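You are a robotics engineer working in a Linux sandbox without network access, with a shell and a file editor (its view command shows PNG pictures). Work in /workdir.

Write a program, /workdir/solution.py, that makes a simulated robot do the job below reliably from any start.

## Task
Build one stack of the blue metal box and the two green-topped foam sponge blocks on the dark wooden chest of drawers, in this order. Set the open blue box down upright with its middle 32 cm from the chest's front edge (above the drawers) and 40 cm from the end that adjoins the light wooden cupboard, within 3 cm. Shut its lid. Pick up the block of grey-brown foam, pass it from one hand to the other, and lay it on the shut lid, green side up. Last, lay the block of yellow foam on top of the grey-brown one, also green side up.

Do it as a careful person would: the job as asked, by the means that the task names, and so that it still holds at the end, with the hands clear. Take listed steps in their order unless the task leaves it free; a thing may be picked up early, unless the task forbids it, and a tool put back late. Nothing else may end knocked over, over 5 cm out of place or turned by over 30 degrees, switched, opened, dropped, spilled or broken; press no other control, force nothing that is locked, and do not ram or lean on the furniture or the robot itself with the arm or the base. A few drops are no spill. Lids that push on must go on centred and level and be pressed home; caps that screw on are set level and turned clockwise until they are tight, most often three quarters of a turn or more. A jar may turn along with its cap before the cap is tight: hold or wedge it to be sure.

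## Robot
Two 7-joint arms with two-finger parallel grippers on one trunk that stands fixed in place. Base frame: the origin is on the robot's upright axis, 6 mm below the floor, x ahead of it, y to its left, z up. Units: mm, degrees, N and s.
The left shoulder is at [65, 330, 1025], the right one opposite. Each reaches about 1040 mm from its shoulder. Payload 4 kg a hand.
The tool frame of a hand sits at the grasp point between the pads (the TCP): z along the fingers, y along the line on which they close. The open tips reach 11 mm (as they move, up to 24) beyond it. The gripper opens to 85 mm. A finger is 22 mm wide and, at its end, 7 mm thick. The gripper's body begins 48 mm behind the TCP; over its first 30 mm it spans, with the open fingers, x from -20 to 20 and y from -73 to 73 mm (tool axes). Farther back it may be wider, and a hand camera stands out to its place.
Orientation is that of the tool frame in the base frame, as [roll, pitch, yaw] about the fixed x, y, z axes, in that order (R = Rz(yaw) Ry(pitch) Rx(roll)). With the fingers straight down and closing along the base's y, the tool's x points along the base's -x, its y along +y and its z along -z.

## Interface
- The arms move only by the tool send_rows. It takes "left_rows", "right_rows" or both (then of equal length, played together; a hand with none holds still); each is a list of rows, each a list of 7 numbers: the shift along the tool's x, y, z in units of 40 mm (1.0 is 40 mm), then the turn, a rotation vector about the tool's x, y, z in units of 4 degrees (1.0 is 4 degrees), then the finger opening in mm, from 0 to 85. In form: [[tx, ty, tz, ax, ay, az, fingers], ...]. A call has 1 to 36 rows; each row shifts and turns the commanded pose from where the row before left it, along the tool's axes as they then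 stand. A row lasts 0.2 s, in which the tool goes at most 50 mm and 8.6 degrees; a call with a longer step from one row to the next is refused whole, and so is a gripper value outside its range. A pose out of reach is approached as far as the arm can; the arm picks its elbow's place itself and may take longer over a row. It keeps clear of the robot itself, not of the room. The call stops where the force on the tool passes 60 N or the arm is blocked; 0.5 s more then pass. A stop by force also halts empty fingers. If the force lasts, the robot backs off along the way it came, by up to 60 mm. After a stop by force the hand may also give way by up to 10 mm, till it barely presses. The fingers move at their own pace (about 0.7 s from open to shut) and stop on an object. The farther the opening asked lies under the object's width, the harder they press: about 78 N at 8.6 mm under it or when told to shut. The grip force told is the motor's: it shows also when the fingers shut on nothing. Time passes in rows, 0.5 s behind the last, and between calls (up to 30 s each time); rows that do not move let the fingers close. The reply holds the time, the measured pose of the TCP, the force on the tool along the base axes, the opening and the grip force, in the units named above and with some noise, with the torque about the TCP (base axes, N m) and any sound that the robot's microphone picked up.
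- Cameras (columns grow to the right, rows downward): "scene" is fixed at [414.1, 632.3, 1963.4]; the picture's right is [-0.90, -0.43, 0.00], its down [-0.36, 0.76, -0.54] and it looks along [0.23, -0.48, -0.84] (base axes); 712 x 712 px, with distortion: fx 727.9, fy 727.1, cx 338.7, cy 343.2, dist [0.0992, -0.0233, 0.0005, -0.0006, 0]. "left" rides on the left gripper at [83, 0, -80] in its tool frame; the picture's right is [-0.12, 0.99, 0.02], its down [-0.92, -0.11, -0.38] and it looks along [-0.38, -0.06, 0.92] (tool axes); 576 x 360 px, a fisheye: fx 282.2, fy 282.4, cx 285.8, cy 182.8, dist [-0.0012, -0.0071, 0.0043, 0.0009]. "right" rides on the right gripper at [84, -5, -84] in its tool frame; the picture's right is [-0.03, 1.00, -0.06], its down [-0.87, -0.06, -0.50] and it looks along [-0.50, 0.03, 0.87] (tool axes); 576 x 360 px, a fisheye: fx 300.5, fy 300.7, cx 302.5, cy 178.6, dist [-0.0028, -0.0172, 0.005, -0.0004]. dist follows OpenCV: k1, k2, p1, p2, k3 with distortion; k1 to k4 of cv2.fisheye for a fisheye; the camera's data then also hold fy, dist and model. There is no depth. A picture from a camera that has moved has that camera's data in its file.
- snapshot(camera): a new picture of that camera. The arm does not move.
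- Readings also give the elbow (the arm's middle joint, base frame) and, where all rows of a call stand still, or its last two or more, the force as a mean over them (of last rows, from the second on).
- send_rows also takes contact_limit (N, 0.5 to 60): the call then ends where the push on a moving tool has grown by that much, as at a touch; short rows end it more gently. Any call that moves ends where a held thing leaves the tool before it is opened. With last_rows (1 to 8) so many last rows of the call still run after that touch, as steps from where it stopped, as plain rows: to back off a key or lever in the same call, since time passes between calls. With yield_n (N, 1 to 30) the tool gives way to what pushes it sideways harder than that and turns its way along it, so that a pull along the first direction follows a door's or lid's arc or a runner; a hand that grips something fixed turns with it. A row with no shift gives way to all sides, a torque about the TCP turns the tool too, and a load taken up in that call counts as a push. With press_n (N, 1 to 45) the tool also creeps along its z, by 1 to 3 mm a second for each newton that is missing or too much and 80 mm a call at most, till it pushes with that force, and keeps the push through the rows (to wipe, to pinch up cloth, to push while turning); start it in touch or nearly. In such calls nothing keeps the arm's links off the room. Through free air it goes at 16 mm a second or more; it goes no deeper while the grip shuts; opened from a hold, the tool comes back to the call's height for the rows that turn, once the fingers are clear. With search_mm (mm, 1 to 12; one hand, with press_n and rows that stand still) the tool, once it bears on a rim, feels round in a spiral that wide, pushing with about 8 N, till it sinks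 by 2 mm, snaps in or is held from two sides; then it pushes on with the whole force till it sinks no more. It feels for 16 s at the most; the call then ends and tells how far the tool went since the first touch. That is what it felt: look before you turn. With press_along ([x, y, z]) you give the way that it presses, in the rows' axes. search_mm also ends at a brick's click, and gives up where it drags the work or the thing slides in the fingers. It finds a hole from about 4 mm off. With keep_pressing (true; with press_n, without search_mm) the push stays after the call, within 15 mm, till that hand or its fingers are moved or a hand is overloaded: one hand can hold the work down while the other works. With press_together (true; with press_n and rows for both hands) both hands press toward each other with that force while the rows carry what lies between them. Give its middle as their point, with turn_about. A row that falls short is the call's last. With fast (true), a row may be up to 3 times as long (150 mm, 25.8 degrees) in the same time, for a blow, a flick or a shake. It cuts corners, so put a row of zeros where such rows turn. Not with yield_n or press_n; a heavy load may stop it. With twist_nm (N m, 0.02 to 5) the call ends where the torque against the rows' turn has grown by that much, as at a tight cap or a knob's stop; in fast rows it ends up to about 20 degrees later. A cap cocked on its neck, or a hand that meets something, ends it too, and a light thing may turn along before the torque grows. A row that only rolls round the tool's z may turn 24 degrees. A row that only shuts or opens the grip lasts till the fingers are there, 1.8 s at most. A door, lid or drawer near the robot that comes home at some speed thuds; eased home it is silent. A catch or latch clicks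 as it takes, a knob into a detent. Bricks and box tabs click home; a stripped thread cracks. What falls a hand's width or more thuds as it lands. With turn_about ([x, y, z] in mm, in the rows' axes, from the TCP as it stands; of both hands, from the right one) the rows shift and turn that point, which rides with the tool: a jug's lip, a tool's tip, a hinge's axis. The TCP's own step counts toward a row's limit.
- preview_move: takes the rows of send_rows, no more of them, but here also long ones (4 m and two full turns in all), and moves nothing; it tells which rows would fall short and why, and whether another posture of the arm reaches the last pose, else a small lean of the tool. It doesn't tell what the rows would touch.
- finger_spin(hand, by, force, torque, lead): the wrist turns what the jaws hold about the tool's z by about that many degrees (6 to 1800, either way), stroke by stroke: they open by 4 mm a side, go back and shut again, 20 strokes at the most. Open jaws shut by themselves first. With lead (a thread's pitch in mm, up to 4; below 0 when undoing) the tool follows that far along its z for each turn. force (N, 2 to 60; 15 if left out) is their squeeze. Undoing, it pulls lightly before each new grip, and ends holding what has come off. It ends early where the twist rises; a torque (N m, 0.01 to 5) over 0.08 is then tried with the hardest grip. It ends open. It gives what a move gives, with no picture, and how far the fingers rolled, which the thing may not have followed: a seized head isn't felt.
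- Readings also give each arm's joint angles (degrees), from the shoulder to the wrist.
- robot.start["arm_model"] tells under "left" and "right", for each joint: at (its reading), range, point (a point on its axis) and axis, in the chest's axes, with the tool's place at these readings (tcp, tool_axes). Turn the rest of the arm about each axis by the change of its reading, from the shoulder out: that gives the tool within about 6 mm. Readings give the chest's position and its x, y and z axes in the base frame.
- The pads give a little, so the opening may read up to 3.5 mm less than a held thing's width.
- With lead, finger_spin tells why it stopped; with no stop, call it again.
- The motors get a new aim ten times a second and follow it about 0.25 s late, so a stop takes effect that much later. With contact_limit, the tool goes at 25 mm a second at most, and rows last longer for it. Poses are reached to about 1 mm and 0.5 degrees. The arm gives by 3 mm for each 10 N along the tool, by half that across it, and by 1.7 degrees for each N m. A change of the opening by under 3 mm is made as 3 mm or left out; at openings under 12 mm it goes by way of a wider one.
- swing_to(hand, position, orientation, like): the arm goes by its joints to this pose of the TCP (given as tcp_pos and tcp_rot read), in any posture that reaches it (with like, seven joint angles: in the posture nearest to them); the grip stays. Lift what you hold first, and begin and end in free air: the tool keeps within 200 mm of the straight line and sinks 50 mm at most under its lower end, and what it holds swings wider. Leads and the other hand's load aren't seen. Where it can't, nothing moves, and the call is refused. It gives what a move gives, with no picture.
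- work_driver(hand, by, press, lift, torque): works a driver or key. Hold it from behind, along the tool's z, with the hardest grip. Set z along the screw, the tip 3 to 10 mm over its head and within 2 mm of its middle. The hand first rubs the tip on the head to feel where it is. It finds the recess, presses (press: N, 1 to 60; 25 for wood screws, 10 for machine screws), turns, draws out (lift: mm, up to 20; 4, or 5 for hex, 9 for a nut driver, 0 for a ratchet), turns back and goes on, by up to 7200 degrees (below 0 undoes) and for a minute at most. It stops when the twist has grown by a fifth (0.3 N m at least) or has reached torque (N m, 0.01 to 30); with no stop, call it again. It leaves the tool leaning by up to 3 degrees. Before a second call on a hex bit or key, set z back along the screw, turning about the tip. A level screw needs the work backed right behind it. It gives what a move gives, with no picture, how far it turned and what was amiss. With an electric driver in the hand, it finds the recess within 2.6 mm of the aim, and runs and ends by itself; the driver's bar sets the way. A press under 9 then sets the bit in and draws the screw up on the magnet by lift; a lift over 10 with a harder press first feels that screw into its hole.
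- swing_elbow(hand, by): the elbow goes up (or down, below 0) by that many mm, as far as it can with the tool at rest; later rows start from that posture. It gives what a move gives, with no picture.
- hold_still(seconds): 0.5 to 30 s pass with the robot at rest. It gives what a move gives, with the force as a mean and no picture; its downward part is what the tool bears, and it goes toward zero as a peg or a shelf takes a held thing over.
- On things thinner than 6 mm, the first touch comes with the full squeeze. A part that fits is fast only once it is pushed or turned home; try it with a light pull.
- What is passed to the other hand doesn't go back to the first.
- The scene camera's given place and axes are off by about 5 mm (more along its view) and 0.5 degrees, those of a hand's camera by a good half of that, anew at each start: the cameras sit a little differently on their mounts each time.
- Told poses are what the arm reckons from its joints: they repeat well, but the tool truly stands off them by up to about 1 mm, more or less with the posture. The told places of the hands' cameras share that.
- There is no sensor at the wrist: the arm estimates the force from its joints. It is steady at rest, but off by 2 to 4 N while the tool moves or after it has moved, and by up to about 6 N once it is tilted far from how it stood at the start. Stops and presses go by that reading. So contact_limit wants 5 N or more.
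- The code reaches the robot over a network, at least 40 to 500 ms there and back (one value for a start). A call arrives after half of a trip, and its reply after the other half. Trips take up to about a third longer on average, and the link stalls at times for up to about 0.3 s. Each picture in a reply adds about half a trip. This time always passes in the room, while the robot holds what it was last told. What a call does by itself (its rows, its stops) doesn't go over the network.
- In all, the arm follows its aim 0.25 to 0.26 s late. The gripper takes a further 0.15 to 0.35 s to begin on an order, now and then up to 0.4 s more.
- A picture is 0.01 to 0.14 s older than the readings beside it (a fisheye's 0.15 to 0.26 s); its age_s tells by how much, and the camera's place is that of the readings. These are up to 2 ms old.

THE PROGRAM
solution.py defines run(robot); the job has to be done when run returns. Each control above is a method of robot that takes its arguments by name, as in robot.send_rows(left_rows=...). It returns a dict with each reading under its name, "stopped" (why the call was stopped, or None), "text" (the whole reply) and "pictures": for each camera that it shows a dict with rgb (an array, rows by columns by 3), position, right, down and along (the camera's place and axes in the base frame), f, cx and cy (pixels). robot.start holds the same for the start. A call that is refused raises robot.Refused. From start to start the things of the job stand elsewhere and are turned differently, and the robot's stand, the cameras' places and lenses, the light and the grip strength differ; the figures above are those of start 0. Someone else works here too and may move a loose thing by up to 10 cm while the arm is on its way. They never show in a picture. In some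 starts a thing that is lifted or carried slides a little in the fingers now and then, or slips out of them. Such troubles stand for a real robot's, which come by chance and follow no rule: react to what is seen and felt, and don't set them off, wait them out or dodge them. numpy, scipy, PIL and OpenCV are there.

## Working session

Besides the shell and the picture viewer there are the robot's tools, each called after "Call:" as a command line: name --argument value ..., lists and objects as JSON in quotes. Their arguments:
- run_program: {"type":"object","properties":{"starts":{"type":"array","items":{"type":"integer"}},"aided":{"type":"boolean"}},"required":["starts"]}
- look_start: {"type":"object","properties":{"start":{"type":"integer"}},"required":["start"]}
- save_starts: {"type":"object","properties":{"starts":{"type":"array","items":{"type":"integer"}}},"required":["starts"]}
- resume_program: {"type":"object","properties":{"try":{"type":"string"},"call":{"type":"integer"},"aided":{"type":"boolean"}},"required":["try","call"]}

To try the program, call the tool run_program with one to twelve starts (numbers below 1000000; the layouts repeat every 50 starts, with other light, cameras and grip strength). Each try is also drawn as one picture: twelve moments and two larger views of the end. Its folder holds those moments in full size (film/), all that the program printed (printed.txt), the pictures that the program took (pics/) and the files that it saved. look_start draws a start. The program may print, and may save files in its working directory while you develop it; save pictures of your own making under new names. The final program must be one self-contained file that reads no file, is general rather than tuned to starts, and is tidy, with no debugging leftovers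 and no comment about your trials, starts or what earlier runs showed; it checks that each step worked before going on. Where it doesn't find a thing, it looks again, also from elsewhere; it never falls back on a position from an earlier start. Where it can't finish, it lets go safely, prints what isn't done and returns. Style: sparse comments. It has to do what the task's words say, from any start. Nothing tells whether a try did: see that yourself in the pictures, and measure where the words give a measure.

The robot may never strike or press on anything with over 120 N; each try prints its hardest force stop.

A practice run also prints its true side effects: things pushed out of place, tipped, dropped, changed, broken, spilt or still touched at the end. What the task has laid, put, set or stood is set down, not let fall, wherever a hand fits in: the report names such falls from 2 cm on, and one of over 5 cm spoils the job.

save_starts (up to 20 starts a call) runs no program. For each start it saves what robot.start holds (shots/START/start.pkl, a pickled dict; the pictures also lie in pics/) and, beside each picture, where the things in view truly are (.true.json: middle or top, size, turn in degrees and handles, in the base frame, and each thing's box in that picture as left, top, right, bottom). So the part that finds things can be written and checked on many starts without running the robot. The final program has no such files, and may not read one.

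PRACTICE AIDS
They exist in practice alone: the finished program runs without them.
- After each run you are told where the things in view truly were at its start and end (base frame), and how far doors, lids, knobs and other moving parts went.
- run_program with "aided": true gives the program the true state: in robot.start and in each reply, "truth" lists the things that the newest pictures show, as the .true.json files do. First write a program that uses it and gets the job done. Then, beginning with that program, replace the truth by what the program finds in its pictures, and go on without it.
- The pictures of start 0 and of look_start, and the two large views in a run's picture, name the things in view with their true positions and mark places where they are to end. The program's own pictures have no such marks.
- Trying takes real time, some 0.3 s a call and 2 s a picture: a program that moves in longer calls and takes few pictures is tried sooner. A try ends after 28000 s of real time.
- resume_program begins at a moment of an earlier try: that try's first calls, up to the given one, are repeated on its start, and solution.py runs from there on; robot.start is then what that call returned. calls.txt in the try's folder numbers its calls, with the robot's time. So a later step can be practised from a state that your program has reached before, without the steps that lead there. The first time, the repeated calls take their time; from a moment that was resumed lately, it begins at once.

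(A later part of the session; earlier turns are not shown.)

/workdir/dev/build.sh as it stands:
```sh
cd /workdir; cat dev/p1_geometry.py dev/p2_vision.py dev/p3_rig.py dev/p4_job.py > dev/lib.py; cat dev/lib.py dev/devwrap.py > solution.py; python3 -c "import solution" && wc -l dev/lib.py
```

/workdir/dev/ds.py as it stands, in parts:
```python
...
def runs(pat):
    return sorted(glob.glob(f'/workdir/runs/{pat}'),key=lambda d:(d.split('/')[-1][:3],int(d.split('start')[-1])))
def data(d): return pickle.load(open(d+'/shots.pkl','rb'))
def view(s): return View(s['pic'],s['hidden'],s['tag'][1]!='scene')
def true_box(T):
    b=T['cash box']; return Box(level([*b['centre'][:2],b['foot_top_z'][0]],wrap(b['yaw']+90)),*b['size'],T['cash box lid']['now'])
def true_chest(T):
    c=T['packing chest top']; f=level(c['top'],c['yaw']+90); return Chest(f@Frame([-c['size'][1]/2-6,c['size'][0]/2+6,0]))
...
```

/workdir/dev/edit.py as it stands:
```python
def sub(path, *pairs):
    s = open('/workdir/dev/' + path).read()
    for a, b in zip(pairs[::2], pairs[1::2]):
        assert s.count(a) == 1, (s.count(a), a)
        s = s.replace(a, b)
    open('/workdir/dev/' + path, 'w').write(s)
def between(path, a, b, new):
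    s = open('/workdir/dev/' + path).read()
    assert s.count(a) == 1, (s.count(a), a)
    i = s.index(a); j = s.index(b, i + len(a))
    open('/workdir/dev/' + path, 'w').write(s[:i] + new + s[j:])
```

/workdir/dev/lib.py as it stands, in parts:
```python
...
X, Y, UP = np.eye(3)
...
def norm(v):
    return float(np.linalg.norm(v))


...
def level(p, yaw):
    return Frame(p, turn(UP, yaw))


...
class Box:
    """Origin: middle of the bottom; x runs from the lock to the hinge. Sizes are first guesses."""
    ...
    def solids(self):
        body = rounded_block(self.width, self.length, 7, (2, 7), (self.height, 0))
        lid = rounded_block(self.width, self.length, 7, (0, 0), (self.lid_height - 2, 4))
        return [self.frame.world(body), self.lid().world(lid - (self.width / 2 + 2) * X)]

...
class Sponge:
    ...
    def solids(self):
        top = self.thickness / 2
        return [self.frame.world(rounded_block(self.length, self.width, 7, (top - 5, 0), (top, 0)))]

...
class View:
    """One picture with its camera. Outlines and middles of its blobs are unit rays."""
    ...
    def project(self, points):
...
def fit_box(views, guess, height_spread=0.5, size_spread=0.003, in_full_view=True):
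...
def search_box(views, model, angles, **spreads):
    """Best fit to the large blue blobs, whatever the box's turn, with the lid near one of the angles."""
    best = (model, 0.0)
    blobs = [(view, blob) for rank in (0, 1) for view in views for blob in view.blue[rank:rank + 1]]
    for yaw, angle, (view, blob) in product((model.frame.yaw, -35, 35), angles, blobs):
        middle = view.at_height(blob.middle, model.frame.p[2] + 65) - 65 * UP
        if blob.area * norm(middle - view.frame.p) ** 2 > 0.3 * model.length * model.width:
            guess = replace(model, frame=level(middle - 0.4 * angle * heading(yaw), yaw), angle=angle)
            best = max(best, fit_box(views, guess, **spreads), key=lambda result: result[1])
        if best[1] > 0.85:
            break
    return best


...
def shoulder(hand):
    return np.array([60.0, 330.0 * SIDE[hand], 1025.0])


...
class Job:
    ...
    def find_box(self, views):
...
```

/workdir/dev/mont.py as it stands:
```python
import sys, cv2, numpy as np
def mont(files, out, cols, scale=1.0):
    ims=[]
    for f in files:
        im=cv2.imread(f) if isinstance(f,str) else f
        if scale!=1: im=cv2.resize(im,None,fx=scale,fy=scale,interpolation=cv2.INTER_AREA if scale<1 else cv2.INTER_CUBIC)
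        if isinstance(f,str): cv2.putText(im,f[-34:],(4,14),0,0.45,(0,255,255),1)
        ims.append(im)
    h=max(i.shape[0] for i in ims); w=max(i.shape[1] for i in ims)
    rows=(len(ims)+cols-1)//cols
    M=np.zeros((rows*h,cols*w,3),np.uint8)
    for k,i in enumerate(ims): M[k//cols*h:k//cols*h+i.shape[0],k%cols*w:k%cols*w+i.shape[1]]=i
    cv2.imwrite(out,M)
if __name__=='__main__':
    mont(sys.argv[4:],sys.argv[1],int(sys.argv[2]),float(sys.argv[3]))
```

```bash
cd /workdir/dev && cat > t16.py <<'E'
# search from scratch: first survey and survey after the carry
from ds import *
from multiprocessing import Pool
def one(d):
    S=data(d)['shots']
    if 'cash box' not in S[0]['truth']: return []
    tb=true_box(S[1]['truth']); t=time.time(); A=[105.,0,60]
    b,sc=search_box([view(s) for s in S[:2]],Box(level(shoulder("left") - 160 * UP, 0)),A,height_spread=60,size_spread=0.02)
    row=[sc,*(b.frame.p-tb.frame.p),b.angle]
    M=[s for s in S if 'measure_chest' in s['tag'][2]][-2:]
    model,_=fit_box([view(s) for s in M],Box(tb.frame),size_spread=0.03)
    G=[s for s in S[2:] if s['tag'][2].startswith('survey') and s['tag'][0]>M[-1]['tag'][0]+20][:2]; tb=true_box(G[1]['truth'])
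    b,sc=search_box([view(s) for s in G],model,A)
    return [row+[sc,*(b.frame.p-tb.frame.p)[:2],norm(b.frame.p-tb.frame.p),b.angle,time.time()-t]]
if __name__=='__main__':
    A=np.array(sum(Pool(2).map(one,sum((runs(a+'*') for a in sys.argv[1:]),[])),[]))
    np.set_printoptions(precision=2); print(len(A)); print('  min',A.min(0)); print('  mean',A.mean(0)); print('  max',A.max(0))
E
R="014 015 017 018 019 023 027 032 036"; python3 t16.py $R; python3 - <<'E'
from edit import *
sub('p2_vision.py',
'''        if best[1] > 0.85:
            break
    return best
''','''        if best[1] > 0.8:
            break
    box, _ = best
    return fit_box(views, replace(model, frame=box.frame, angle=box.angle), **spreads)
''')
E
sh build.sh; cp lib.py ../solution.py; python3 t16.py $R
```

```text
61
  min [  0.8  -31.79 -13.12 -11.65 105.     0.8  -26.27 -19.94   0.83 105.     0.21]
  mean [  0.87  -2.64   0.15   2.94 105.     0.86  -4.76  -1.41   7.14 105.     0.64]
  max [  0.92   7.17   6.21  34.48 105.     0.93   4.2   17.87  32.98 105.     2.29]
1346 dev/lib.py
61
  min [  0.8   -9.68  -4.67 -11.18 105.     0.79 -10.31  -7.67   1.15 105.     0.27]
  mean [  0.86  -2.03   1.38   1.53 105.     0.85  -3.17  -0.17   5.05 105.     0.33]
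  max [  0.92   5.71   6.98   8.79 105.     0.93   5.94   5.66  10.37 105.     1.5 ]
```

```bash
cd /workdir/dev && cat > t17.py <<'E'
from ds import *
S=data('/workdir/runs/036_start607827')['shots']; G=[s for s in S if s['tag'][2].startswith('survey')][2:4]; tb=true_box(G[1]['truth'])
class R: Refused=ValueError; start=data('/workdir/runs/036_start607827')['start']
for a in (0,10,25,40,55,70,85,105):
    V=[]
    for s in G:
        v=view(s); im=np.zeros_like(np.asarray(s['pic']['rgb'],np.uint8)); im[:]=(90,60,50)
        for so in replace(tb,angle=a).solids(): cv2.fillConvexPoly(im,cv2.convexHull(v.project(so).round().astype(np.int32)),(40,60,130))
        V.append(View({**s['pic'],'rgb':im},s['hidden'],True))
    out=[]
    for believed in (0.,105.):
        j=Job(R); j.chest=true_chest(G[1]['truth']); j.box=replace(tb,angle=believed); j.find_box(V); out+=[round(j.box.angle),round(norm(j.box.frame.p-tb.frame.p))]
    print(a,out,end='; ')
E
python3 t17.py
```

```text
0 [0, 9, 0, 9]; 10 [10, 9, 10, 9]; 25 [25, 11, 25, 11]; 40 [40, 7, 40, 7]; 55 [55, 8, 55, 8]; 70 [70, 7, 70, 7]; 85 [85, 7, 85, 7]; 105 [105, 7, 105, 7]; 
```

```bash
cd /workdir && cp dev/lib.py solution.py && cp dev/lib.py dev/good_037.py && awk 'length>120{print FILENAME": "FNR}' solution.py; grep -c "open(\|pickle\|truth" solution.py; tail -6 solution.py
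```

```text
0

def run(robot):
    job = Job(robot)
    job.work()
    words = [words for _, words in job.undone()]
    print("Not done: " + "; ".join(words) + "." if words else "Done: the stack stands at its place.")
```

Call:
run_program --starts '[786200,699984,716606,114874,841940,176580,396423,421957,295010,503153]'

```text
start 786200: the program ran to its end; ended at 261 s after 120 calls; force stops 0; side effects: none; picture: runs/037_start786200/film.png
truly, at the start (base frame, mm): cash box middle [734.0, 264.0, 909.0], turned -88.0 degrees; packing chest top top [762.0, -33.0, 882.0], turned -84.0 degrees; cash box lid middle [865.0, 270.0, 1018.0], turned to 105.0 degrees (shut 0.0, open 105.0); grimy old sponge middle [538.0, 39.0, 899.0]; sponge middle [512.0, 254.0, 899.0]; small brass cash box key middle [630.0, 259.0, 915.0], turned 2.0 degrees
truly, at the end (base frame, mm): cash box middle [811.0, 66.0, 909.0], turned -85.0 degrees; packing chest top top [762.0, -33.0, 882.0], turned -84.0 degrees; cash box lid middle [808.0, 66.0, 959.0], turned to -0.0 degrees (shut 0.0, open 105.0); grimy old sponge middle [791.0, 67.0, 988.0]; sponge middle [785.0, 70.0, 1020.0]
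truly, parts that move: cash box lid turns from 0 (shut) to 105 (open) degrees: 105 at the start, -0 to 105 on the way, -0 at the end; desk fan vanes turns from 0 (shut) to 180 (open) degrees: 0 at the start, 0 to 0 on the way, 0 at the end; cash box lock turns from 0 (shut) to 90 (open) degrees: 0 at the start, 0 to 0 on the way, -0 at the end; desk fan speed dial turns from 0 (shut) to 120 (open) degrees: 0 at the start, 0 to 0 on the way, 0 at the end; top left packing chest drawer slides from 0 (shut) to 421 (open) mm: 0 at the start, 0 to 0 on the way, 0 at the end; second left packing chest drawer slides from 0 (shut) to 421 (open) mm: -0 at the start, -0 to -0 on the way, -0 at the end; top right packing chest drawer slides from 0 (shut) to 421 (open) mm: 0 at the start, 0 to 0 on the way, 0 at the end
Done: the stack stands at its place.

start 699984: the program ran to its end; ended at 261 s after 120 calls; force stops 0; side effects: none; picture: runs/037_start699984/film.png
truly, at the start (base frame, mm): cash box middle [761.0, 111.0, 888.0], turned -99.0 degrees; packing chest top top [763.0, -206.0, 861.0], turned -95.0 degrees; cash box lid middle [891.0, 89.0, 997.0], turned to 105.0 degrees (shut 0.0, open 105.0); grimy old sponge middle [606.0, -106.0, 877.0]; sponge middle [600.0, 231.0, 877.0]; small brass cash box key middle [659.0, 128.0, 894.0], turned -9.0 degrees
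truly, at the end (base frame, mm): cash box middle [832.0, -128.0, 888.0], turned -95.0 degrees; packing chest top top [763.0, -206.0, 861.0], turned -95.0 degrees; cash box lid middle [829.0, -128.0, 939.0], turned to -0.0 degrees (shut 0.0, open 105.0); grimy old sponge middle [809.0, -124.0, 966.0]; sponge middle [805.0, -117.0, 998.0]; desk fan vanes middle [784.0, -514.0, 1122.0], turned to 0.0 degrees (shut 0.0, open 180.0)
truly, parts that move: cash box lid turns from 0 (shut) to 105 (open) degrees: 105 at the start, -0 to 105 on the way, -0 at the end; desk fan vanes turns from 0 (shut) to 180 (open) degrees: 0 at the start, 0 to 0 on the way, 0 at the end; cash box lock turns from 0 (shut) to 90 (open) degrees: 0 at the start, 0 to 0 on the way, -0 at the end; desk fan speed dial turns from 0 (shut) to 120 (open) degrees: 0 at the start, 0 to 0 on the way, 0 at the end; top left packing chest drawer slides from 0 (shut) to 413 (open) mm: 0 at the start, 0 to 0 on the way, 0 at the end; top right packing chest drawer slides from 0 (shut) to 413 (open) mm: 0 at the start, 0 to 0 on the way, 0 at the end; second left packing chest drawer slides from 0 (shut) to 413 (open) mm: 0 at the start, 0 to 0 on the way, 0 at the end
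Done: the stack stands at its place.

start 716606: the program ran to its end; ended at 248 s after 120 calls; force stops 0; side effects: none; picture: runs/037_start716606/film.png
truly, at the start (base frame, mm): cash box middle [794.0, 206.0, 896.0], turned -79.0 degrees; packing chest top top [841.0, -92.0, 870.0], turned -84.0 degrees; cash box lid middle [923.0, 230.0, 1005.0], turned to 105.0 degrees (shut 0.0, open 105.0); grimy old sponge middle [694.0, -235.0, 886.0]; sponge middle [602.0, 224.0, 886.0]
truly, at the end (base frame, mm): cash box middle [894.0, 0.0, 896.0], turned -83.0 degrees; packing chest top top [841.0, -92.0, 870.0], turned -84.0 degrees; cash box lid middle [892.0, 0.0, 946.0], turned to -0.0 degrees (shut 0.0, open 105.0); grimy old sponge middle [875.0, 0.0, 974.0]; sponge middle [874.0, 2.0, 1007.0]
truly, parts that move: cash box lid turns from 0 (shut) to 105 (open) degrees: 105 at the start, -0 to 105 on the way, -0 at the end; cash box lock turns from 0 (shut) to 90 (open) degrees: -0 at the start, -0 to -0 on the way, -0 at the end; desk fan vanes turns from 0 (shut) to 180 (open) degrees: 0 at the start, 0 to 0 on the way, 0 at the end; desk fan speed dial turns from 0 (shut) to 120 (open) degrees: 0 at the start, 0 to 0 on the way, 0 at the end; top left packing chest drawer slides from 0 (shut) to 413 (open) mm: 0 at the start, 0 to 0 on the way, 0 at the end; top right packing chest drawer slides from 0 (shut) to 413 (open) mm: 0 at the start, 0 to 0 on the way, 0 at the end; second left packing chest drawer slides from 0 (shut) to 413 (open) mm: 0 at the start, 0 to 0 on the way, 0 at the end; second right packing chest drawer slides from 0 (shut) to 413 (open) mm: 0 at the start, 0 to 0 on the way, 0 at the end
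Done: the stack stands at its place.

start 114874: the program ran to its end; ended at 252 s after 120 calls; force stops 0; side effects: none; picture: runs/037_start114874/film.png
truly, at the start (base frame, mm): cash box middle [776.0, 234.0, 886.0], turned -91.0 degrees; packing chest top top [824.0, -65.0, 860.0], turned -83.0 degrees; cash box lid middle [907.0, 232.0, 995.0], turned to 105.0 degrees (shut 0.0, open 105.0); grimy old sponge middle [680.0, -36.0, 877.0]; sponge middle [569.0, 137.0, 877.0]
truly, at the end (base frame, mm): cash box middle [874.0, 20.0, 886.0], turned -82.0 degrees; packing chest top top [824.0, -65.0, 860.0], turned -83.0 degrees; cash box lid middle [872.0, 20.0, 936.0], turned to -0.0 degrees (shut 0.0, open 105.0); grimy old sponge middle [853.0, 16.0, 963.0]; sponge middle [849.0, 18.0, 995.0]
truly, parts that move: cash box lid turns from 0 (shut) to 105 (open) degrees: 105 at the start, -0 to 105 on the way, -0 at the end; cash box lock turns from 0 (shut) to 90 (open) degrees: -0 at the start, -0 to -0 on the way, -0 at the end; desk fan vanes turns from 0 (shut) to 180 (open) degrees: 0 at the start, 0 to 0 on the way, 0 at the end; desk fan speed dial turns from 0 (shut) to 120 (open) degrees: 0 at the start, 0 to 0 on the way, 0 at the end; top left packing chest drawer slides from 0 (shut) to 413 (open) mm: 0 at the start, 0 to 0 on the way, 0 at the end; top right packing chest drawer slides from 0 (shut) to 413 (open) mm: 0 at the start, 0 to 0 on the way, 0 at the end; second left packing chest drawer slides from 0 (shut) to 413 (open) mm: 0 at the start, 0 to 0 on the way, 0 at the end; second right packing chest drawer slides from 0 (shut) to 413 (open) mm: 0 at the start, 0 to 0 on the way, 0 at the end
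Done: the stack stands at its place.

start 841940: the program ran to its end; ended at 275 s after 120 calls; force stops 0; side effects: none; picture: runs/037_start841940/film.png
truly, at the start (base frame, mm): cash box middle [809.0, 235.0, 895.0], turned -82.0 degrees; packing chest top top [814.0, -75.0, 868.0], turned -85.0 degrees; cash box lid middle [937.0, 252.0, 1002.0], turned to 105.0 degrees (shut 0.0, open 105.0); grimy old sponge middle [642.0, -48.0, 885.0]; sponge middle [598.0, 302.0, 885.0]
truly, at the end (base frame, mm): cash box middle [868.0, 8.0, 895.0], turned -84.0 degrees; packing chest top top [814.0, -75.0, 868.0], turned -85.0 degrees; cash box lid middle [865.0, 8.0, 945.0], turned to -0.0 degrees (shut 0.0, open 105.0); grimy old sponge middle [853.0, 5.0, 973.0]; sponge middle [854.0, 9.0, 1006.0]
truly, parts that move: cash box lid turns from 0 (shut) to 105 (open) degrees: 105 at the start, -0 to 105 on the way, -0 at the end; cash box lock turns from 0 (shut) to 90 (open) degrees: 0 at the start, 0 to 0 on the way, -0 at the end; desk fan vanes turns from 0 (shut) to 180 (open) degrees: 0 at the start, 0 to 0 on the way, 0 at the end; desk fan speed dial turns from 0 (shut) to 120 (open) degrees: 0 at the start, 0 to 0 on the way, 0 at the end; top left packing chest drawer slides from 0 (shut) to 413 (open) mm: 0 at the start, 0 to 0 on the way, 0 at the end; second left packing chest drawer slides from 0 (shut) to 413 (open) mm: 0 at the start, 0 to 0 on the way, 0 at the end; top right packing chest drawer slides from 0 (shut) to 413 (open) mm: 0 at the start, 0 to 0 on the way, 0 at the end; second right packing chest drawer slides from 0 (shut) to 413 (open) mm: 0 at the start, 0 to 0 on the way, 0 at the end
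Done: the stack stands at its place.

start 176580: the program ran to its end; ended at 265 s after 120 calls; force stops 0; side effects: none; picture: runs/037_start176580/film.png
truly, at the start (base frame, mm): cash box middle [819.0, 73.0, 909.0], turned -93.0 degrees; packing chest top top [787.0, -239.0, 883.0], turned -91.0 degrees; cash box lid middle [953.0, 66.0, 1020.0], turned to 105.0 degrees (shut 0.0, open 105.0); grimy old sponge middle [653.0, -168.0, 899.0]; sponge middle [648.0, -15.0, 899.0]
truly, at the end (base frame, mm): cash box middle [852.0, -147.0, 909.0], turned -91.0 degrees; packing chest top top [787.0, -239.0, 883.0], turned -91.0 degrees; cash box lid middle [849.0, -147.0, 959.0], turned to -0.0 degrees (shut 0.0, open 105.0); grimy old sponge middle [838.0, -146.0, 988.0]; sponge middle [836.0, -142.0, 1021.0]
truly, parts that move: cash box lid turns from 0 (shut) to 105 (open) degrees: 105 at the start, -0 to 105 on the way, -0 at the end; cash box lock turns from 0 (shut) to 90 (open) degrees: -0 at the start, -0 to -0 on the way, -0 at the end; desk fan vanes turns from 0 (shut) to 180 (open) degrees: 0 at the start, 0 to 0 on the way, 0 at the end; desk fan speed dial turns from 0 (shut) to 120 (open) degrees: 0 at the start, 0 to 0 on the way, 0 at the end; top left packing chest drawer slides from 0 (shut) to 420 (open) mm: 0 at the start, 0 to 0 on the way, 0 at the end; top right packing chest drawer slides from 0 (shut) to 420 (open) mm: 0 at the start, 0 to 0 on the way, 0 at the end; second left packing chest drawer slides from 0 (shut) to 420 (open) mm: 0 at the start, 0 to 0 on the way, 0 at the end
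Done: the stack stands at its place.

start 396423: the program ran to its end; ended at 312 s after 120 calls; force stops 0; side effects: none; picture: runs/037_start396423/film.png
truly, at the start (base frame, mm): cash box middle [749.0, 186.0, 884.0], turned -105.0 degrees; packing chest top top [809.0, -122.0, 857.0], turned -86.0 degrees; cash box lid middle [875.0, 152.0, 992.0], turned to 105.0 degrees (shut 0.0, open 105.0); grimy old sponge middle [645.0, -141.0, 874.0]; sponge middle [557.0, 212.0, 874.0]
truly, at the end (base frame, mm): cash box middle [864.0, -34.0, 884.0], turned -86.0 degrees; packing chest top top [809.0, -122.0, 857.0], turned -86.0 degrees; cash box lid middle [862.0, -34.0, 935.0], turned to -0.0 degrees (shut 0.0, open 105.0); grimy old sponge middle [845.0, -38.0, 963.0]; sponge middle [847.0, -39.0, 995.0]; desk fan vanes middle [868.0, -419.0, 1140.0], turned to 0.0 degrees (shut 0.0, open 180.0)
truly, parts that move: cash box lid turns from 0 (shut) to 105 (open) degrees: 105 at the start, -0 to 105 on the way, -0 at the end; cash box lock turns from 0 (shut) to 90 (open) degrees: -0 at the start, -0 to -0 on the way, -0 at the end; desk fan vanes turns from 0 (shut) to 180 (open) degrees: 0 at the start, 0 to 0 on the way, 0 at the end; desk fan speed dial turns from 0 (shut) to 120 (open) degrees: 0 at the start, 0 to 0 on the way, 0 at the end; top left packing chest drawer slides from 0 (shut) to 413 (open) mm: 0 at the start, 0 to 0 on the way, 0 at the end; top right packing chest drawer slides from 0 (shut) to 413 (open) mm: 0 at the start, 0 to 0 on the way, 0 at the end; second left packing chest drawer slides from 0 (shut) to 413 (open) mm: 0 at the start, 0 to 0 on the way, 0 at the end; second right packing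 chest drawer slides from 0 (shut) to 413 (open) mm: 0 at the start, 0 to 0 on the way, 0 at the end
Done: the stack stands at its place.

start 421957: the program ran to its end; ended at 256 s after 126 calls; force stops 0; side effects: none; picture: runs/037_start421957/film.png
truly, at the start (base frame, mm): cash box middle [784.0, 261.0, 891.0], turned -89.0 degrees; packing chest top top [792.0, -55.0, 865.0], turned -84.0 degrees; cash box lid middle [915.0, 264.0, 999.0], turned to 105.0 degrees (shut 0.0, open 105.0); grimy old sponge middle [640.0, -105.0, 881.0]; sponge middle [552.0, 257.0, 881.0]
truly, at the end (base frame, mm): cash box middle [844.0, 36.0, 891.0], turned -83.0 degrees; packing chest top top [792.0, -55.0, 865.0], turned -84.0 degrees; cash box lid middle [842.0, 36.0, 941.0], turned to -0.0 degrees (shut 0.0, open 105.0); grimy old sponge middle [830.0, 33.0, 969.0]; sponge middle [820.0, 37.0, 1000.0]
truly, parts that move: cash box lid turns from 0 (shut) to 105 (open) degrees: 105 at the start, -0 to 105 on the way, -0 at the end; cash box lock turns from 0 (shut) to 90 (open) degrees: -0 at the start, -0 to -0 on the way, -0 at the end; desk fan vanes turns from 0 (shut) to 180 (open) degrees: 0 at the start, 0 to 0 on the way, 0 at the end; desk fan speed dial turns from 0 (shut) to 120 (open) degrees: 0 at the start, 0 to 0 on the way, 0 at the end; top right packing chest drawer slides from 0 (shut) to 413 (open) mm: 0 at the start, 0 to 0 on the way, 0 at the end; top left packing chest drawer slides from 0 (shut) to 413 (open) mm: 0 at the start, 0 to 0 on the way, 0 at the end; second left packing chest drawer slides from 0 (shut) to 413 (open) mm: 0 at the start, 0 to 0 on the way, 0 at the end; second right packing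 chest drawer slides from 0 (shut) to 413 (open) mm: 0 at the start, 0 to 0 on the way, 0 at the end
Done: the stack stands at its place.

start 295010: the program ran to its end; ended at 306 s after 146 calls; force stops 0; side effects: none; picture: runs/037_start295010/film.png
truly, at the start (base frame, mm): cash box middle [831.0, 233.0, 886.0], turned -94.0 degrees; packing chest top top [835.0, -84.0, 859.0], turned -85.0 degrees; cash box lid middle [962.0, 223.0, 995.0], turned to 105.0 degrees (shut 0.0, open 105.0); grimy old sponge middle [698.0, -1.0, 875.0]; sponge middle [652.0, 327.0, 875.0]
truly, at the end (base frame, mm): cash box middle [894.0, 1.0, 886.0], turned -84.0 degrees; packing chest top top [835.0, -84.0, 859.0], turned -85.0 degrees; cash box lid middle [892.0, 1.0, 937.0], turned to -0.0 degrees (shut 0.0, open 105.0); grimy old sponge middle [874.0, 0.0, 964.0]; sponge middle [868.0, 6.0, 996.0]
truly, parts that move: cash box lid turns from 0 (shut) to 105 (open) degrees: 105 at the start, -0 to 105 on the way, -0 at the end; cash box lock turns from 0 (shut) to 90 (open) degrees: 0 at the start, 0 to 0 on the way, -0 at the end; desk fan vanes turns from 0 (shut) to 180 (open) degrees: 0 at the start, 0 to 0 on the way, 0 at the end; desk fan speed dial turns from 0 (shut) to 120 (open) degrees: 0 at the start, 0 to 0 on the way, 0 at the end; top left packing chest drawer slides from 0 (shut) to 413 (open) mm: 0 at the start, 0 to 0 on the way, 0 at the end; top right packing chest drawer slides from 0 (shut) to 413 (open) mm: 0 at the start, 0 to 0 on the way, 0 at the end; second left packing chest drawer slides from 0 (shut) to 413 (open) mm: 0 at the start, 0 to 0 on the way, 0 at the end
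Done: the stack stands at its place.

start 503153: the program ran to its end; ended at 269 s after 120 calls; force stops 0; side effects: none; picture: runs/037_start503153/film.png
truly, at the start (base frame, mm): cash box middle [806.0, 273.0, 889.0], turned -86.0 degrees; packing chest top top [848.0, -40.0, 863.0], turned -83.0 degrees; cash box lid middle [934.0, 282.0, 996.0], turned to 105.0 degrees (shut 0.0, open 105.0); grimy old sponge middle [683.0, -139.0, 879.0]; sponge middle [610.0, 359.0, 879.0]
truly, at the end (base frame, mm): cash box middle [902.0, 52.0, 889.0], turned -83.0 degrees; packing chest top top [848.0, -40.0, 863.0], turned -83.0 degrees; cash box lid middle [899.0, 52.0, 939.0], turned to -0.0 degrees (shut 0.0, open 105.0); grimy old sponge middle [879.0, 56.0, 967.0]; sponge middle [871.0, 58.0, 998.0]
truly, parts that move: cash box lid turns from 0 (shut) to 105 (open) degrees: 105 at the start, -0 to 105 on the way, -0 at the end; cash box lock turns from 0 (shut) to 90 (open) degrees: 0 at the start, 0 to 0 on the way, -0 at the end; desk fan vanes turns from 0 (shut) to 180 (open) degrees: 0 at the start, 0 to 0 on the way, 0 at the end; desk fan speed dial turns from 0 (shut) to 120 (open) degrees: 0 at the start, 0 to 0 on the way, 0 at the end; top left packing chest drawer slides from 0 (shut) to 413 (open) mm: 0 at the start, 0 to 0 on the way, 0 at the end; second left packing chest drawer slides from 0 (shut) to 413 (open) mm: 0 at the start, 0 to 0 on the way, 0 at the end; top right packing chest drawer slides from 0 (shut) to 413 (open) mm: 0 at the start, 0 to 0 on the way, 0 at the end; second right packing chest drawer slides from 0 (shut) to 413 (open) mm: 0 at the start, 0 to 0 on the way, 0 at the end
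Done: the stack stands at its place.
```

Call:
run_program --starts '[857265,664229,939651,681283,959691,511094,858322,277047,701766,584739,440112,260893]'

```text
start 857265: the program ran to its end; ended at 299 s after 140 calls; force stops 0; side effects: none; picture: runs/038_start857265/film.png
truly, at the start (base frame, mm): cash box middle [852.0, 171.0, 881.0], turned -83.0 degrees; packing chest top top [835.0, -142.0, 854.0], turned -89.0 degrees; cash box lid middle [981.0, 187.0, 988.0], turned to 105.0 degrees (shut 0.0, open 105.0); grimy old sponge middle [680.0, -336.0, 870.0]; sponge middle [667.0, 251.0, 870.0]
truly, at the end (base frame, mm): cash box middle [896.0, -55.0, 881.0], turned -89.0 degrees; packing chest top top [835.0, -142.0, 854.0], turned -89.0 degrees; cash box lid middle [893.0, -55.0, 932.0], turned to -0.0 degrees (shut 0.0, open 105.0); grimy old sponge middle [874.0, -56.0, 959.0]; sponge middle [869.0, -59.0, 991.0]
truly, parts that move: cash box lid turns from 0 (shut) to 105 (open) degrees: 105 at the start, -0 to 105 on the way, -0 at the end; cash box lock turns from 0 (shut) to 90 (open) degrees: -0 at the start, -0 to -0 on the way, -0 at the end; desk fan vanes turns from 0 (shut) to 180 (open) degrees: 0 at the start, 0 to 0 on the way, 0 at the end; desk fan speed dial turns from 0 (shut) to 120 (open) degrees: 0 at the start, 0 to 0 on the way, 0 at the end; top left packing chest drawer slides from 0 (shut) to 413 (open) mm: 0 at the start, 0 to 0 on the way, 0 at the end; top right packing chest drawer slides from 0 (shut) to 413 (open) mm: 0 at the start, 0 to 0 on the way, 0 at the end; second right packing chest drawer slides from 0 (shut) to 413 (open) mm: 0 at the start, 0 to 0 on the way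, 0 at the end; second left packing chest drawer slides from 0 (shut) to 413 (open) mm: 0 at the start, 0 to 0 on the way, 0 at the end
Done: the stack stands at its place.

start 664229: the program ran to its end; ended at 243 s after 120 calls; force stops 0; side effects: none; picture: runs/038_start664229/film.png
truly, at the start (base frame, mm): cash box middle [782.0, 121.0, 888.0], turned -91.0 degrees; packing chest top top [779.0, -173.0, 862.0], turned -94.0 degrees; cash box lid middle [912.0, 119.0, 996.0], turned to 105.0 degrees (shut 0.0, open 105.0); grimy old sponge middle [573.0, -101.0, 879.0]; sponge middle [608.0, 57.0, 879.0]
truly, at the end (base frame, mm): cash box middle [848.0, -95.0, 888.0], turned -94.0 degrees; packing chest top top [779.0, -173.0, 862.0], turned -94.0 degrees; cash box lid middle [845.0, -95.0, 938.0], turned to -0.0 degrees (shut 0.0, open 105.0); grimy old sponge middle [830.0, -95.0, 965.0]; sponge middle [827.0, -96.0, 998.0]; desk fan vanes middle [806.0, -480.0, 1126.0], turned to 0.0 degrees (shut 0.0, open 180.0)
truly, parts that move: cash box lid turns from 0 (shut) to 105 (open) degrees: 105 at the start, -0 to 105 on the way, -0 at the end; cash box lock turns from 0 (shut) to 90 (open) degrees: 0 at the start, 0 to 0 on the way, -0 at the end; desk fan vanes turns from 0 (shut) to 180 (open) degrees: 0 at the start, 0 to 0 on the way, 0 at the end; desk fan speed dial turns from 0 (shut) to 120 (open) degrees: 0 at the start, 0 to 0 on the way, 0 at the end; top left packing chest drawer slides from 0 (shut) to 413 (open) mm: 0 at the start, 0 to 0 on the way, 0 at the end; top right packing chest drawer slides from 0 (shut) to 413 (open) mm: 0 at the start, 0 to 0 on the way, 0 at the end; second left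 packing chest drawer slides from 0 (shut) to 413 (open) mm: 0 at the start, 0 to 0 on the way, 0 at the end
Done: the stack stands at its place.

start 939651: the program ran to its end; ended at 282 s after 120 calls; force stops 0; side effects: none; picture: runs/038_start939651/film.png
truly, at the start (base frame, mm): cash box middle [728.0, 169.0, 878.0], turned -74.0 degrees; packing chest top top [778.0, -143.0, 852.0], turned -87.0 degrees; cash box lid middle [854.0, 206.0, 987.0], turned to 105.0 degrees (shut 0.0, open 105.0); grimy old sponge middle [571.0, -235.0, 868.0]; sponge middle [597.0, -14.0, 868.0]; small brass cash box key middle [629.0, 140.0, 884.0], turned 16.0 degrees
truly, at the end (base frame, mm): cash box middle [837.0, -60.0, 878.0], turned -87.0 degrees; packing chest top top [778.0, -143.0, 852.0], turned -87.0 degrees; cash box lid middle [834.0, -60.0, 927.0], turned to -0.0 degrees (shut 0.0, open 105.0); grimy old sponge middle [817.0, -58.0, 954.0]; sponge middle [812.0, -54.0, 986.0]
truly, parts that move: cash box lid turns from 0 (shut) to 105 (open) degrees: 105 at the start, -0 to 105 on the way, -0 at the end; cash box lock turns from 0 (shut) to 90 (open) degrees: -0 at the start, -0 to -0 on the way, -0 at the end; desk fan vanes turns from 0 (shut) to 180 (open) degrees: 0 at the start, 0 to 0 on the way, 0 at the end; desk fan speed dial turns from 0 (shut) to 120 (open) degrees: 0 at the start, 0 to 0 on the way, 0 at the end; top left packing chest drawer slides from 0 (shut) to 413 (open) mm: 0 at the start, 0 to 0 on the way, 0 at the end; top right packing chest drawer slides from 0 (shut) to 413 (open) mm: 0 at the start, 0 to 0 on the way, 0 at the end; second left packing chest drawer slides from 0 (shut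) to 413 (open) mm: 0 at the start, 0 to 0 on the way, 0 at the end; second right packing chest drawer slides from 0 (shut) to 413 (open) mm: 0 at the start, 0 to 0 on the way, 0 at the end
Done: the stack stands at its place.

start 681283: the program ran to its end; ended at 258 s after 120 calls; force stops 0; side effects: none; picture: runs/038_start681283/film.png
truly, at the start (base frame, mm): cash box middle [774.0, 122.0, 873.0], turned -94.0 degrees; packing chest top top [758.0, -180.0, 846.0], turned -93.0 degrees; cash box lid middle [903.0, 112.0, 980.0], turned to 105.0 degrees (shut 0.0, open 105.0); grimy old sponge middle [595.0, -148.0, 862.0]; sponge middle [590.0, 176.0, 862.0]
truly, at the end (base frame, mm): cash box middle [831.0, -113.0, 873.0], turned -93.0 degrees; packing chest top top [758.0, -180.0, 846.0], turned -93.0 degrees; cash box lid middle [828.0, -113.0, 922.0], turned to -0.0 degrees (shut 0.0, open 105.0); grimy old sponge middle [816.0, -112.0, 950.0]; sponge middle [820.0, -109.0, 983.0]; desk fan vanes middle [783.0, -479.0, 1114.0], turned to -0.0 degrees (shut 0.0, open 180.0)
truly, parts that move: cash box lid turns from 0 (shut) to 105 (open) degrees: 105 at the start, -0 to 105 on the way, -0 at the end; desk fan vanes turns from 0 (shut) to 180 (open) degrees: -0 at the start, -0 to -0 on the way, -0 at the end; cash box lock turns from 0 (shut) to 90 (open) degrees: -0 at the start, -0 to -0 on the way, -0 at the end; desk fan speed dial turns from 0 (shut) to 120 (open) degrees: 0 at the start, 0 to 0 on the way, 0 at the end; top left packing chest drawer slides from 0 (shut) to 405 (open) mm: 0 at the start, 0 to 0 on the way, 0 at the end; top right packing chest drawer slides from 0 (shut) to 405 (open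) mm: 0 at the start, 0 to 0 on the way, 0 at the end; second left packing chest drawer slides from 0 (shut) to 405 (open) mm: 0 at the start, 0 to 0 on the way, 0 at the end; second right packing chest drawer slides from 0 (shut) to 405 (open) mm: 0 at the start, 0 to 0 on the way, 0 at the end
Done: the stack stands at its place.

start 959691: the program ran to its end; ended at 254 s after 121 calls; force stops 0; side effects: none; picture: runs/038_start959691/film.png
truly, at the start (base frame, mm): cash box middle [745.0, 123.0, 895.0], turned -85.0 degrees; packing chest top top [759.0, -180.0, 868.0], turned -91.0 degrees; cash box lid middle [875.0, 133.0, 1003.0], turned to 105.0 degrees (shut 0.0, open 105.0); grimy old sponge middle [619.0, -470.0, 884.0]; sponge middle [567.0, 78.0, 884.0]; small brass cash box key middle [643.0, 115.0, 902.0], turned 5.0 degrees; cash box lock middle [666.0, 120.0, 901.0], turned to 0.0 degrees (shut 0.0, open 90.0)
truly, at the end (base frame, mm): cash box middle [817.0, -97.0, 895.0], turned -91.0 degrees; packing chest top top [759.0, -180.0, 868.0], turned -91.0 degrees; cash box lid middle [815.0, -97.0, 946.0], turned to -0.0 degrees (shut 0.0, open 105.0); grimy old sponge middle [796.0, -102.0, 975.0]; sponge middle [783.0, -108.0, 1006.0]
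truly, parts that move: cash box lid turns from 0 (shut) to 105 (open) degrees: 105 at the start, -0 to 105 on the way, -0 at the end; cash box lock turns from 0 (shut) to 90 (open) degrees: 0 at the start, 0 to 0 on the way, -0 at the end; desk fan vanes turns from 0 (shut) to 180 (open) degrees: 0 at the start, 0 to 0 on the way, 0 at the end; desk fan speed dial turns from 0 (shut) to 120 (open) degrees: 0 at the start, 0 to 0 on the way, 0 at the end; top left packing chest drawer slides from 0 (shut) to 420 (open) mm: 0 at the start, 0 to 0 on the way, 0 at the end; top right packing chest drawer slides from 0 (shut) to 420 (open) mm: 0 at the start, 0 to 0 on the way, 0 at the end; second right packing chest drawer slides from 0 (shut) to 420 (open) mm: 0 at the start, 0 to 0 on the way, 0 at the end; second left packing chest drawer slides from 0 (shut) to 420 (open) mm: 0 at the start, 0 to 0 on the way, 0 at the end
Done: the stack stands at its place.

start 511094: the program ran to its end; ended at 279 s after 140 calls; force stops 0; side effects: none; picture: runs/038_start511094/film.png
truly, at the start (base frame, mm): cash box middle [828.0, 126.0, 903.0], turned -77.0 degrees; packing chest top top [752.0, -197.0, 876.0], turned -96.0 degrees; cash box lid middle [956.0, 154.0, 1012.0], turned to 105.0 degrees (shut 0.0, open 105.0); grimy old sponge middle [523.0, -431.0, 893.0]; sponge middle [574.0, -32.0, 893.0]
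truly, at the end (base frame, mm): cash box middle [821.0, -114.0, 903.0], turned -96.0 degrees; packing chest top top [752.0, -197.0, 876.0], turned -96.0 degrees; cash box lid middle [819.0, -114.0, 954.0], turned to -0.0 degrees (shut 0.0, open 105.0); grimy old sponge middle [805.0, -106.0, 982.0]; sponge middle [795.0, -111.0, 1014.0]
truly, parts that move: cash box lid turns from 0 (shut) to 105 (open) degrees: 105 at the start, -0 to 105 on the way, -0 at the end; desk fan vanes turns from 0 (shut) to 180 (open) degrees: 0 at the start, 0 to 0 on the way, 0 at the end; cash box lock turns from 0 (shut) to 90 (open) degrees: -0 at the start, -0 to -0 on the way, -0 at the end; top left packing chest drawer slides from 0 (shut) to 419 (open) mm: 0 at the start, 0 to 0 on the way, 0 at the end; desk fan speed dial turns from 0 (shut) to 120 (open) degrees: 0 at the start, 0 to 0 on the way, 0 at the end; top right packing chest drawer slides from 0 (shut) to 419 (open) mm: 0 at the start, 0 to 0 on the way, 0 at the end; second right packing chest drawer slides from 0 (shut) to 419 (open) mm: 0 at the start, 0 to 0 on the way, 0 at the end; second left packing chest drawer slides from 0 (shut) to 419 (open) mm: 0 at the start, 0 to 0 on the way, 0 at the end
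Done: the stack stands at its place.

start 858322: the program ran to its end; ended at 283 s after 120 calls; force stops 0; side effects: none; picture: runs/038_start858322/film.png
truly, at the start (base frame, mm): cash box middle [737.0, 158.0, 906.0], turned -72.0 degrees; packing chest top top [783.0, -130.0, 879.0], turned -89.0 degrees; cash box lid middle [862.0, 199.0, 1014.0], turned to 105.0 degrees (shut 0.0, open 105.0); grimy old sponge middle [567.0, -468.0, 895.0]; sponge middle [569.0, 88.0, 895.0]; small brass cash box key middle [639.0, 127.0, 912.0], turned 18.0 degrees
truly, at the end (base frame, mm): cash box middle [837.0, -38.0, 906.0], turned -89.0 degrees; packing chest top top [783.0, -130.0, 879.0], turned -89.0 degrees; cash box lid middle [835.0, -38.0, 956.0], turned to -0.0 degrees (shut 0.0, open 105.0); grimy old sponge middle [819.0, -42.0, 985.0]; sponge middle [813.0, -41.0, 1017.0]
truly, parts that move: cash box lid turns from 0 (shut) to 105 (open) degrees: 105 at the start, -0 to 105 on the way, -0 at the end; desk fan vanes turns from 0 (shut) to 180 (open) degrees: 0 at the start, 0 to 0 on the way, 0 at the end; cash box lock turns from 0 (shut) to 90 (open) degrees: -0 at the start, -0 to -0 on the way, -0 at the end; desk fan speed dial turns from 0 (shut) to 120 (open) degrees: 0 at the start, 0 to 0 on the way, 0 at the end; top left packing chest drawer slides from 0 (shut) to 421 (open) mm: 0 at the start, 0 to 0 on the way, 0 at the end; top right packing chest drawer slides from 0 (shut) to 421 (open) mm: 0 at the start, 0 to 0 on the way, 0 at the end; second left packing chest drawer slides from 0 (shut) to 421 (open) mm: 0 at the start, 0 to 0 on the way, 0 at the end; second right packing chest drawer slides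 from 0 (shut) to 421 (open) mm: 0 at the start, 0 to 0 on the way, 0 at the end
Done: the stack stands at its place.

start 277047: the program ran to its end; ended at 269 s after 124 calls; force stops 0; side effects: none; picture: runs/038_start277047/film.png
truly, at the start (base frame, mm): cash box middle [735.0, 230.0, 878.0], turned -77.0 degrees; packing chest top top [782.0, -94.0, 852.0], turned -86.0 degrees; cash box lid middle [862.0, 259.0, 986.0], turned to 105.0 degrees (shut 0.0, open 105.0); grimy old sponge middle [547.0, 6.0, 868.0]; sponge middle [540.0, 179.0, 868.0]; small brass cash box key middle [634.0, 208.0, 884.0], turned 13.0 degrees
truly, at the end (base frame, mm): cash box middle [839.0, -7.0, 878.0], turned -85.0 degrees; packing chest top top [782.0, -94.0, 852.0], turned -86.0 degrees; cash box lid middle [836.0, -7.0, 927.0], turned to -0.0 degrees (shut 0.0, open 105.0); grimy old sponge middle [816.0, -12.0, 954.0]; sponge middle [811.0, -15.0, 986.0]
truly, parts that move: cash box lid turns from 0 (shut) to 105 (open) degrees: 105 at the start, -0 to 105 on the way, -0 at the end; cash box lock turns from 0 (shut) to 90 (open) degrees: -0 at the start, -0 to -0 on the way, -0 at the end; desk fan vanes turns from 0 (shut) to 180 (open) degrees: 0 at the start, 0 to 0 on the way, 0 at the end; desk fan speed dial turns from 0 (shut) to 120 (open) degrees: 0 at the start, 0 to 0 on the way, 0 at the end; top left packing chest drawer slides from 0 (shut) to 413 (open) mm: 0 at the start, 0 to 0 on the way, 0 at the end; top right packing chest drawer slides from 0 (shut) to 413 (open) mm: 0 at the start, 0 to 0 on the way, 0 at the end; second left packing chest drawer slides from 0 (shut) to 413 (open) mm: 0 at the start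, 0 to 0 on the way, 0 at the end; second right packing chest drawer slides from 0 (shut) to 413 (open) mm: 0 at the start, 0 to 0 on the way, 0 at the end
Done: the stack stands at its place.

start 701766: the program ran to its end; ended at 264 s after 120 calls; force stops 0; side effects: none; picture: runs/038_start701766/film.png
truly, at the start (base frame, mm): cash box middle [759.0, 229.0, 887.0], turned -80.0 degrees; packing chest top top [771.0, -85.0, 861.0], turned -87.0 degrees; cash box lid middle [889.0, 252.0, 997.0], turned to 105.0 degrees (shut 0.0, open 105.0); grimy old sponge middle [576.0, -249.0, 877.0]; sponge middle [582.0, 309.0, 877.0]
truly, at the end (base frame, mm): cash box middle [827.0, 0.0, 887.0], turned -88.0 degrees; packing chest top top [771.0, -85.0, 861.0], turned -87.0 degrees; cash box lid middle [825.0, 0.0, 937.0], turned to -0.0 degrees (shut 0.0, open 105.0); grimy old sponge middle [814.0, -2.0, 965.0]; sponge middle [812.0, -7.0, 998.0]; desk fan vanes middle [834.0, -387.0, 1126.0], turned to 0.0 degrees (shut 0.0, open 180.0)
truly, parts that move: cash box lid turns from 0 (shut) to 105 (open) degrees: 105 at the start, -0 to 105 on the way, -0 at the end; desk fan vanes turns from 0 (shut) to 180 (open) degrees: 0 at the start, 0 to 0 on the way, 0 at the end; cash box lock turns from 0 (shut) to 90 (open) degrees: -0 at the start, -0 to -0 on the way, -0 at the end; desk fan speed dial turns from 0 (shut) to 120 (open) degrees: 0 at the start, 0 to 0 on the way, 0 at the end; top left packing chest drawer slides from 0 (shut) to 413 (open) mm: 0 at the start, 0 to 0 on the way, 0 at the end; top right packing chest drawer slides from 0 (shut) to 413 (open) mm: 0 at the start, 0 to 0 on the way, 0 at the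 end; second right packing chest drawer slides from 0 (shut) to 413 (open) mm: 0 at the start, 0 to 0 on the way, 0 at the end; second left packing chest drawer slides from 0 (shut) to 413 (open) mm: -0 at the start, -0 to -0 on the way, -0 at the end
Done: the stack stands at its place.

start 584739: the program ran to its end; ended at 248 s after 120 calls; force stops 0; side effects: none; picture: runs/038_start584739/film.png
truly, at the start (base frame, mm): cash box middle [796.0, 250.0, 879.0], turned -99.0 degrees; packing chest top top [787.0, -43.0, 853.0], turned -86.0 degrees; cash box lid middle [924.0, 231.0, 987.0], turned to 105.0 degrees (shut 0.0, open 105.0); grimy old sponge middle [657.0, -380.0, 869.0]; sponge middle [603.0, 70.0, 869.0]
truly, at the end (base frame, mm): cash box middle [845.0, 44.0, 879.0], turned -86.0 degrees; packing chest top top [787.0, -43.0, 853.0], turned -86.0 degrees; cash box lid middle [842.0, 44.0, 929.0], turned to -0.0 degrees (shut 0.0, open 105.0); grimy old sponge middle [823.0, 46.0, 956.0]; sponge middle [823.0, 46.0, 989.0]
truly, parts that move: cash box lid turns from 0 (shut) to 105 (open) degrees: 105 at the start, -0 to 105 on the way, -0 at the end; cash box lock turns from 0 (shut) to 90 (open) degrees: -0 at the start, -0 to -0 on the way, -0 at the end; desk fan vanes turns from 0 (shut) to 180 (open) degrees: 0 at the start, 0 to 0 on the way, 0 at the end; desk fan speed dial turns from 0 (shut) to 120 (open) degrees: 0 at the start, 0 to 0 on the way, 0 at the end; top left packing chest drawer slides from 0 (shut) to 413 (open) mm: 0 at the start, 0 to 0 on the way, 0 at the end; top right packing chest drawer slides from 0 (shut) to 413 (open) mm: 0 at the start, 0 to 0 on the way, 0 at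 the end; second left packing chest drawer slides from 0 (shut) to 413 (open) mm: -0 at the start, -0 to -0 on the way, -0 at the end; second right packing chest drawer slides from 0 (shut) to 413 (open) mm: 0 at the start, 0 to 0 on the way, 0 at the end
Done: the stack stands at its place.

start 440112: the program ran to its end; ended at 254 s after 120 calls; force stops 0; side effects: none; picture: runs/038_start440112/film.png
truly, at the start (base frame, mm): cash box middle [760.0, 85.0, 877.0], turned -107.0 degrees; packing chest top top [783.0, -223.0, 850.0], turned -94.0 degrees; cash box lid middle [883.0, 49.0, 983.0], turned to 105.0 degrees (shut 0.0, open 105.0); grimy old sponge middle [661.0, -91.0, 866.0]; sponge middle [564.0, 14.0, 866.0]
truly, at the end (base frame, mm): cash box middle [848.0, -140.0, 877.0], turned -95.0 degrees; packing chest top top [783.0, -223.0, 850.0], turned -94.0 degrees; cash box lid middle [845.0, -140.0, 927.0], turned to -0.0 degrees (shut 0.0, open 105.0); grimy old sponge middle [835.0, -139.0, 955.0]; sponge middle [827.0, -133.0, 987.0]
truly, parts that move: cash box lid turns from 0 (shut) to 105 (open) degrees: 105 at the start, -0 to 105 on the way, -0 at the end; cash box lock turns from 0 (shut) to 90 (open) degrees: -0 at the start, -0 to -0 on the way, -0 at the end; desk fan vanes turns from 0 (shut) to 180 (open) degrees: 0 at the start, 0 to 0 on the way, 0 at the end; desk fan speed dial turns from 0 (shut) to 120 (open) degrees: 0 at the start, 0 to 0 on the way, 0 at the end; top left packing chest drawer slides from 0 (shut) to 413 (open) mm: 0 at the start, 0 to 0 on the way, 0 at the end; top right packing chest drawer slides from 0 (shut) to 413 (open) mm: 0 at the start, 0 to 0 on the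 way, 0 at the end; second left packing chest drawer slides from 0 (shut) to 413 (open) mm: 0 at the start, 0 to 0 on the way, 0 at the end
Done: the stack stands at its place.

start 260893: the program ran to its end; ended at 243 s after 120 calls; force stops 0; side effects: none; picture: runs/038_start260893/film.png
truly, at the start (base frame, mm): cash box middle [803.0, 99.0, 887.0], turned -100.0 degrees; packing chest top top [813.0, -205.0, 861.0], turned -93.0 degrees; cash box lid middle [930.0, 76.0, 995.0], turned to 105.0 degrees (shut 0.0, open 105.0); grimy old sponge middle [613.0, -288.0, 877.0]; sponge middle [654.0, 70.0, 877.0]
truly, at the end (base frame, mm): cash box middle [882.0, -121.0, 887.0], turned -93.0 degrees; packing chest top top [813.0, -205.0, 861.0], turned -93.0 degrees; cash box lid middle [880.0, -121.0, 936.0], turned to -0.0 degrees (shut 0.0, open 105.0); grimy old sponge middle [873.0, -121.0, 965.0]; sponge middle [871.0, -119.0, 997.0]
truly, parts that move: cash box lid turns from 0 (shut) to 105 (open) degrees: 105 at the start, -0 to 105 on the way, -0 at the end; cash box lock turns from 0 (shut) to 90 (open) degrees: -0 at the start, -0 to -0 on the way, -0 at the end; desk fan vanes turns from 0 (shut) to 180 (open) degrees: 0 at the start, 0 to 0 on the way, 0 at the end; desk fan speed dial turns from 0 (shut) to 120 (open) degrees: 0 at the start, 0 to 0 on the way, 0 at the end; top left packing chest drawer slides from 0 (shut) to 413 (open) mm: 0 at the start, 0 to 0 on the way, 0 at the end; top right packing chest drawer slides from 0 (shut) to 413 (open) mm: 0 at the start, 0 to 0 on the way, 0 at the end; second right packing chest drawer slides from 0 (shut) to 413 (open) mm: 0 at the start, 0 to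 0 on the way, 0 at the end; second left packing chest drawer slides from 0 (shut) to 413 (open) mm: 0 at the start, 0 to 0 on the way, 0 at the end
Done: the stack stands at its place.
```

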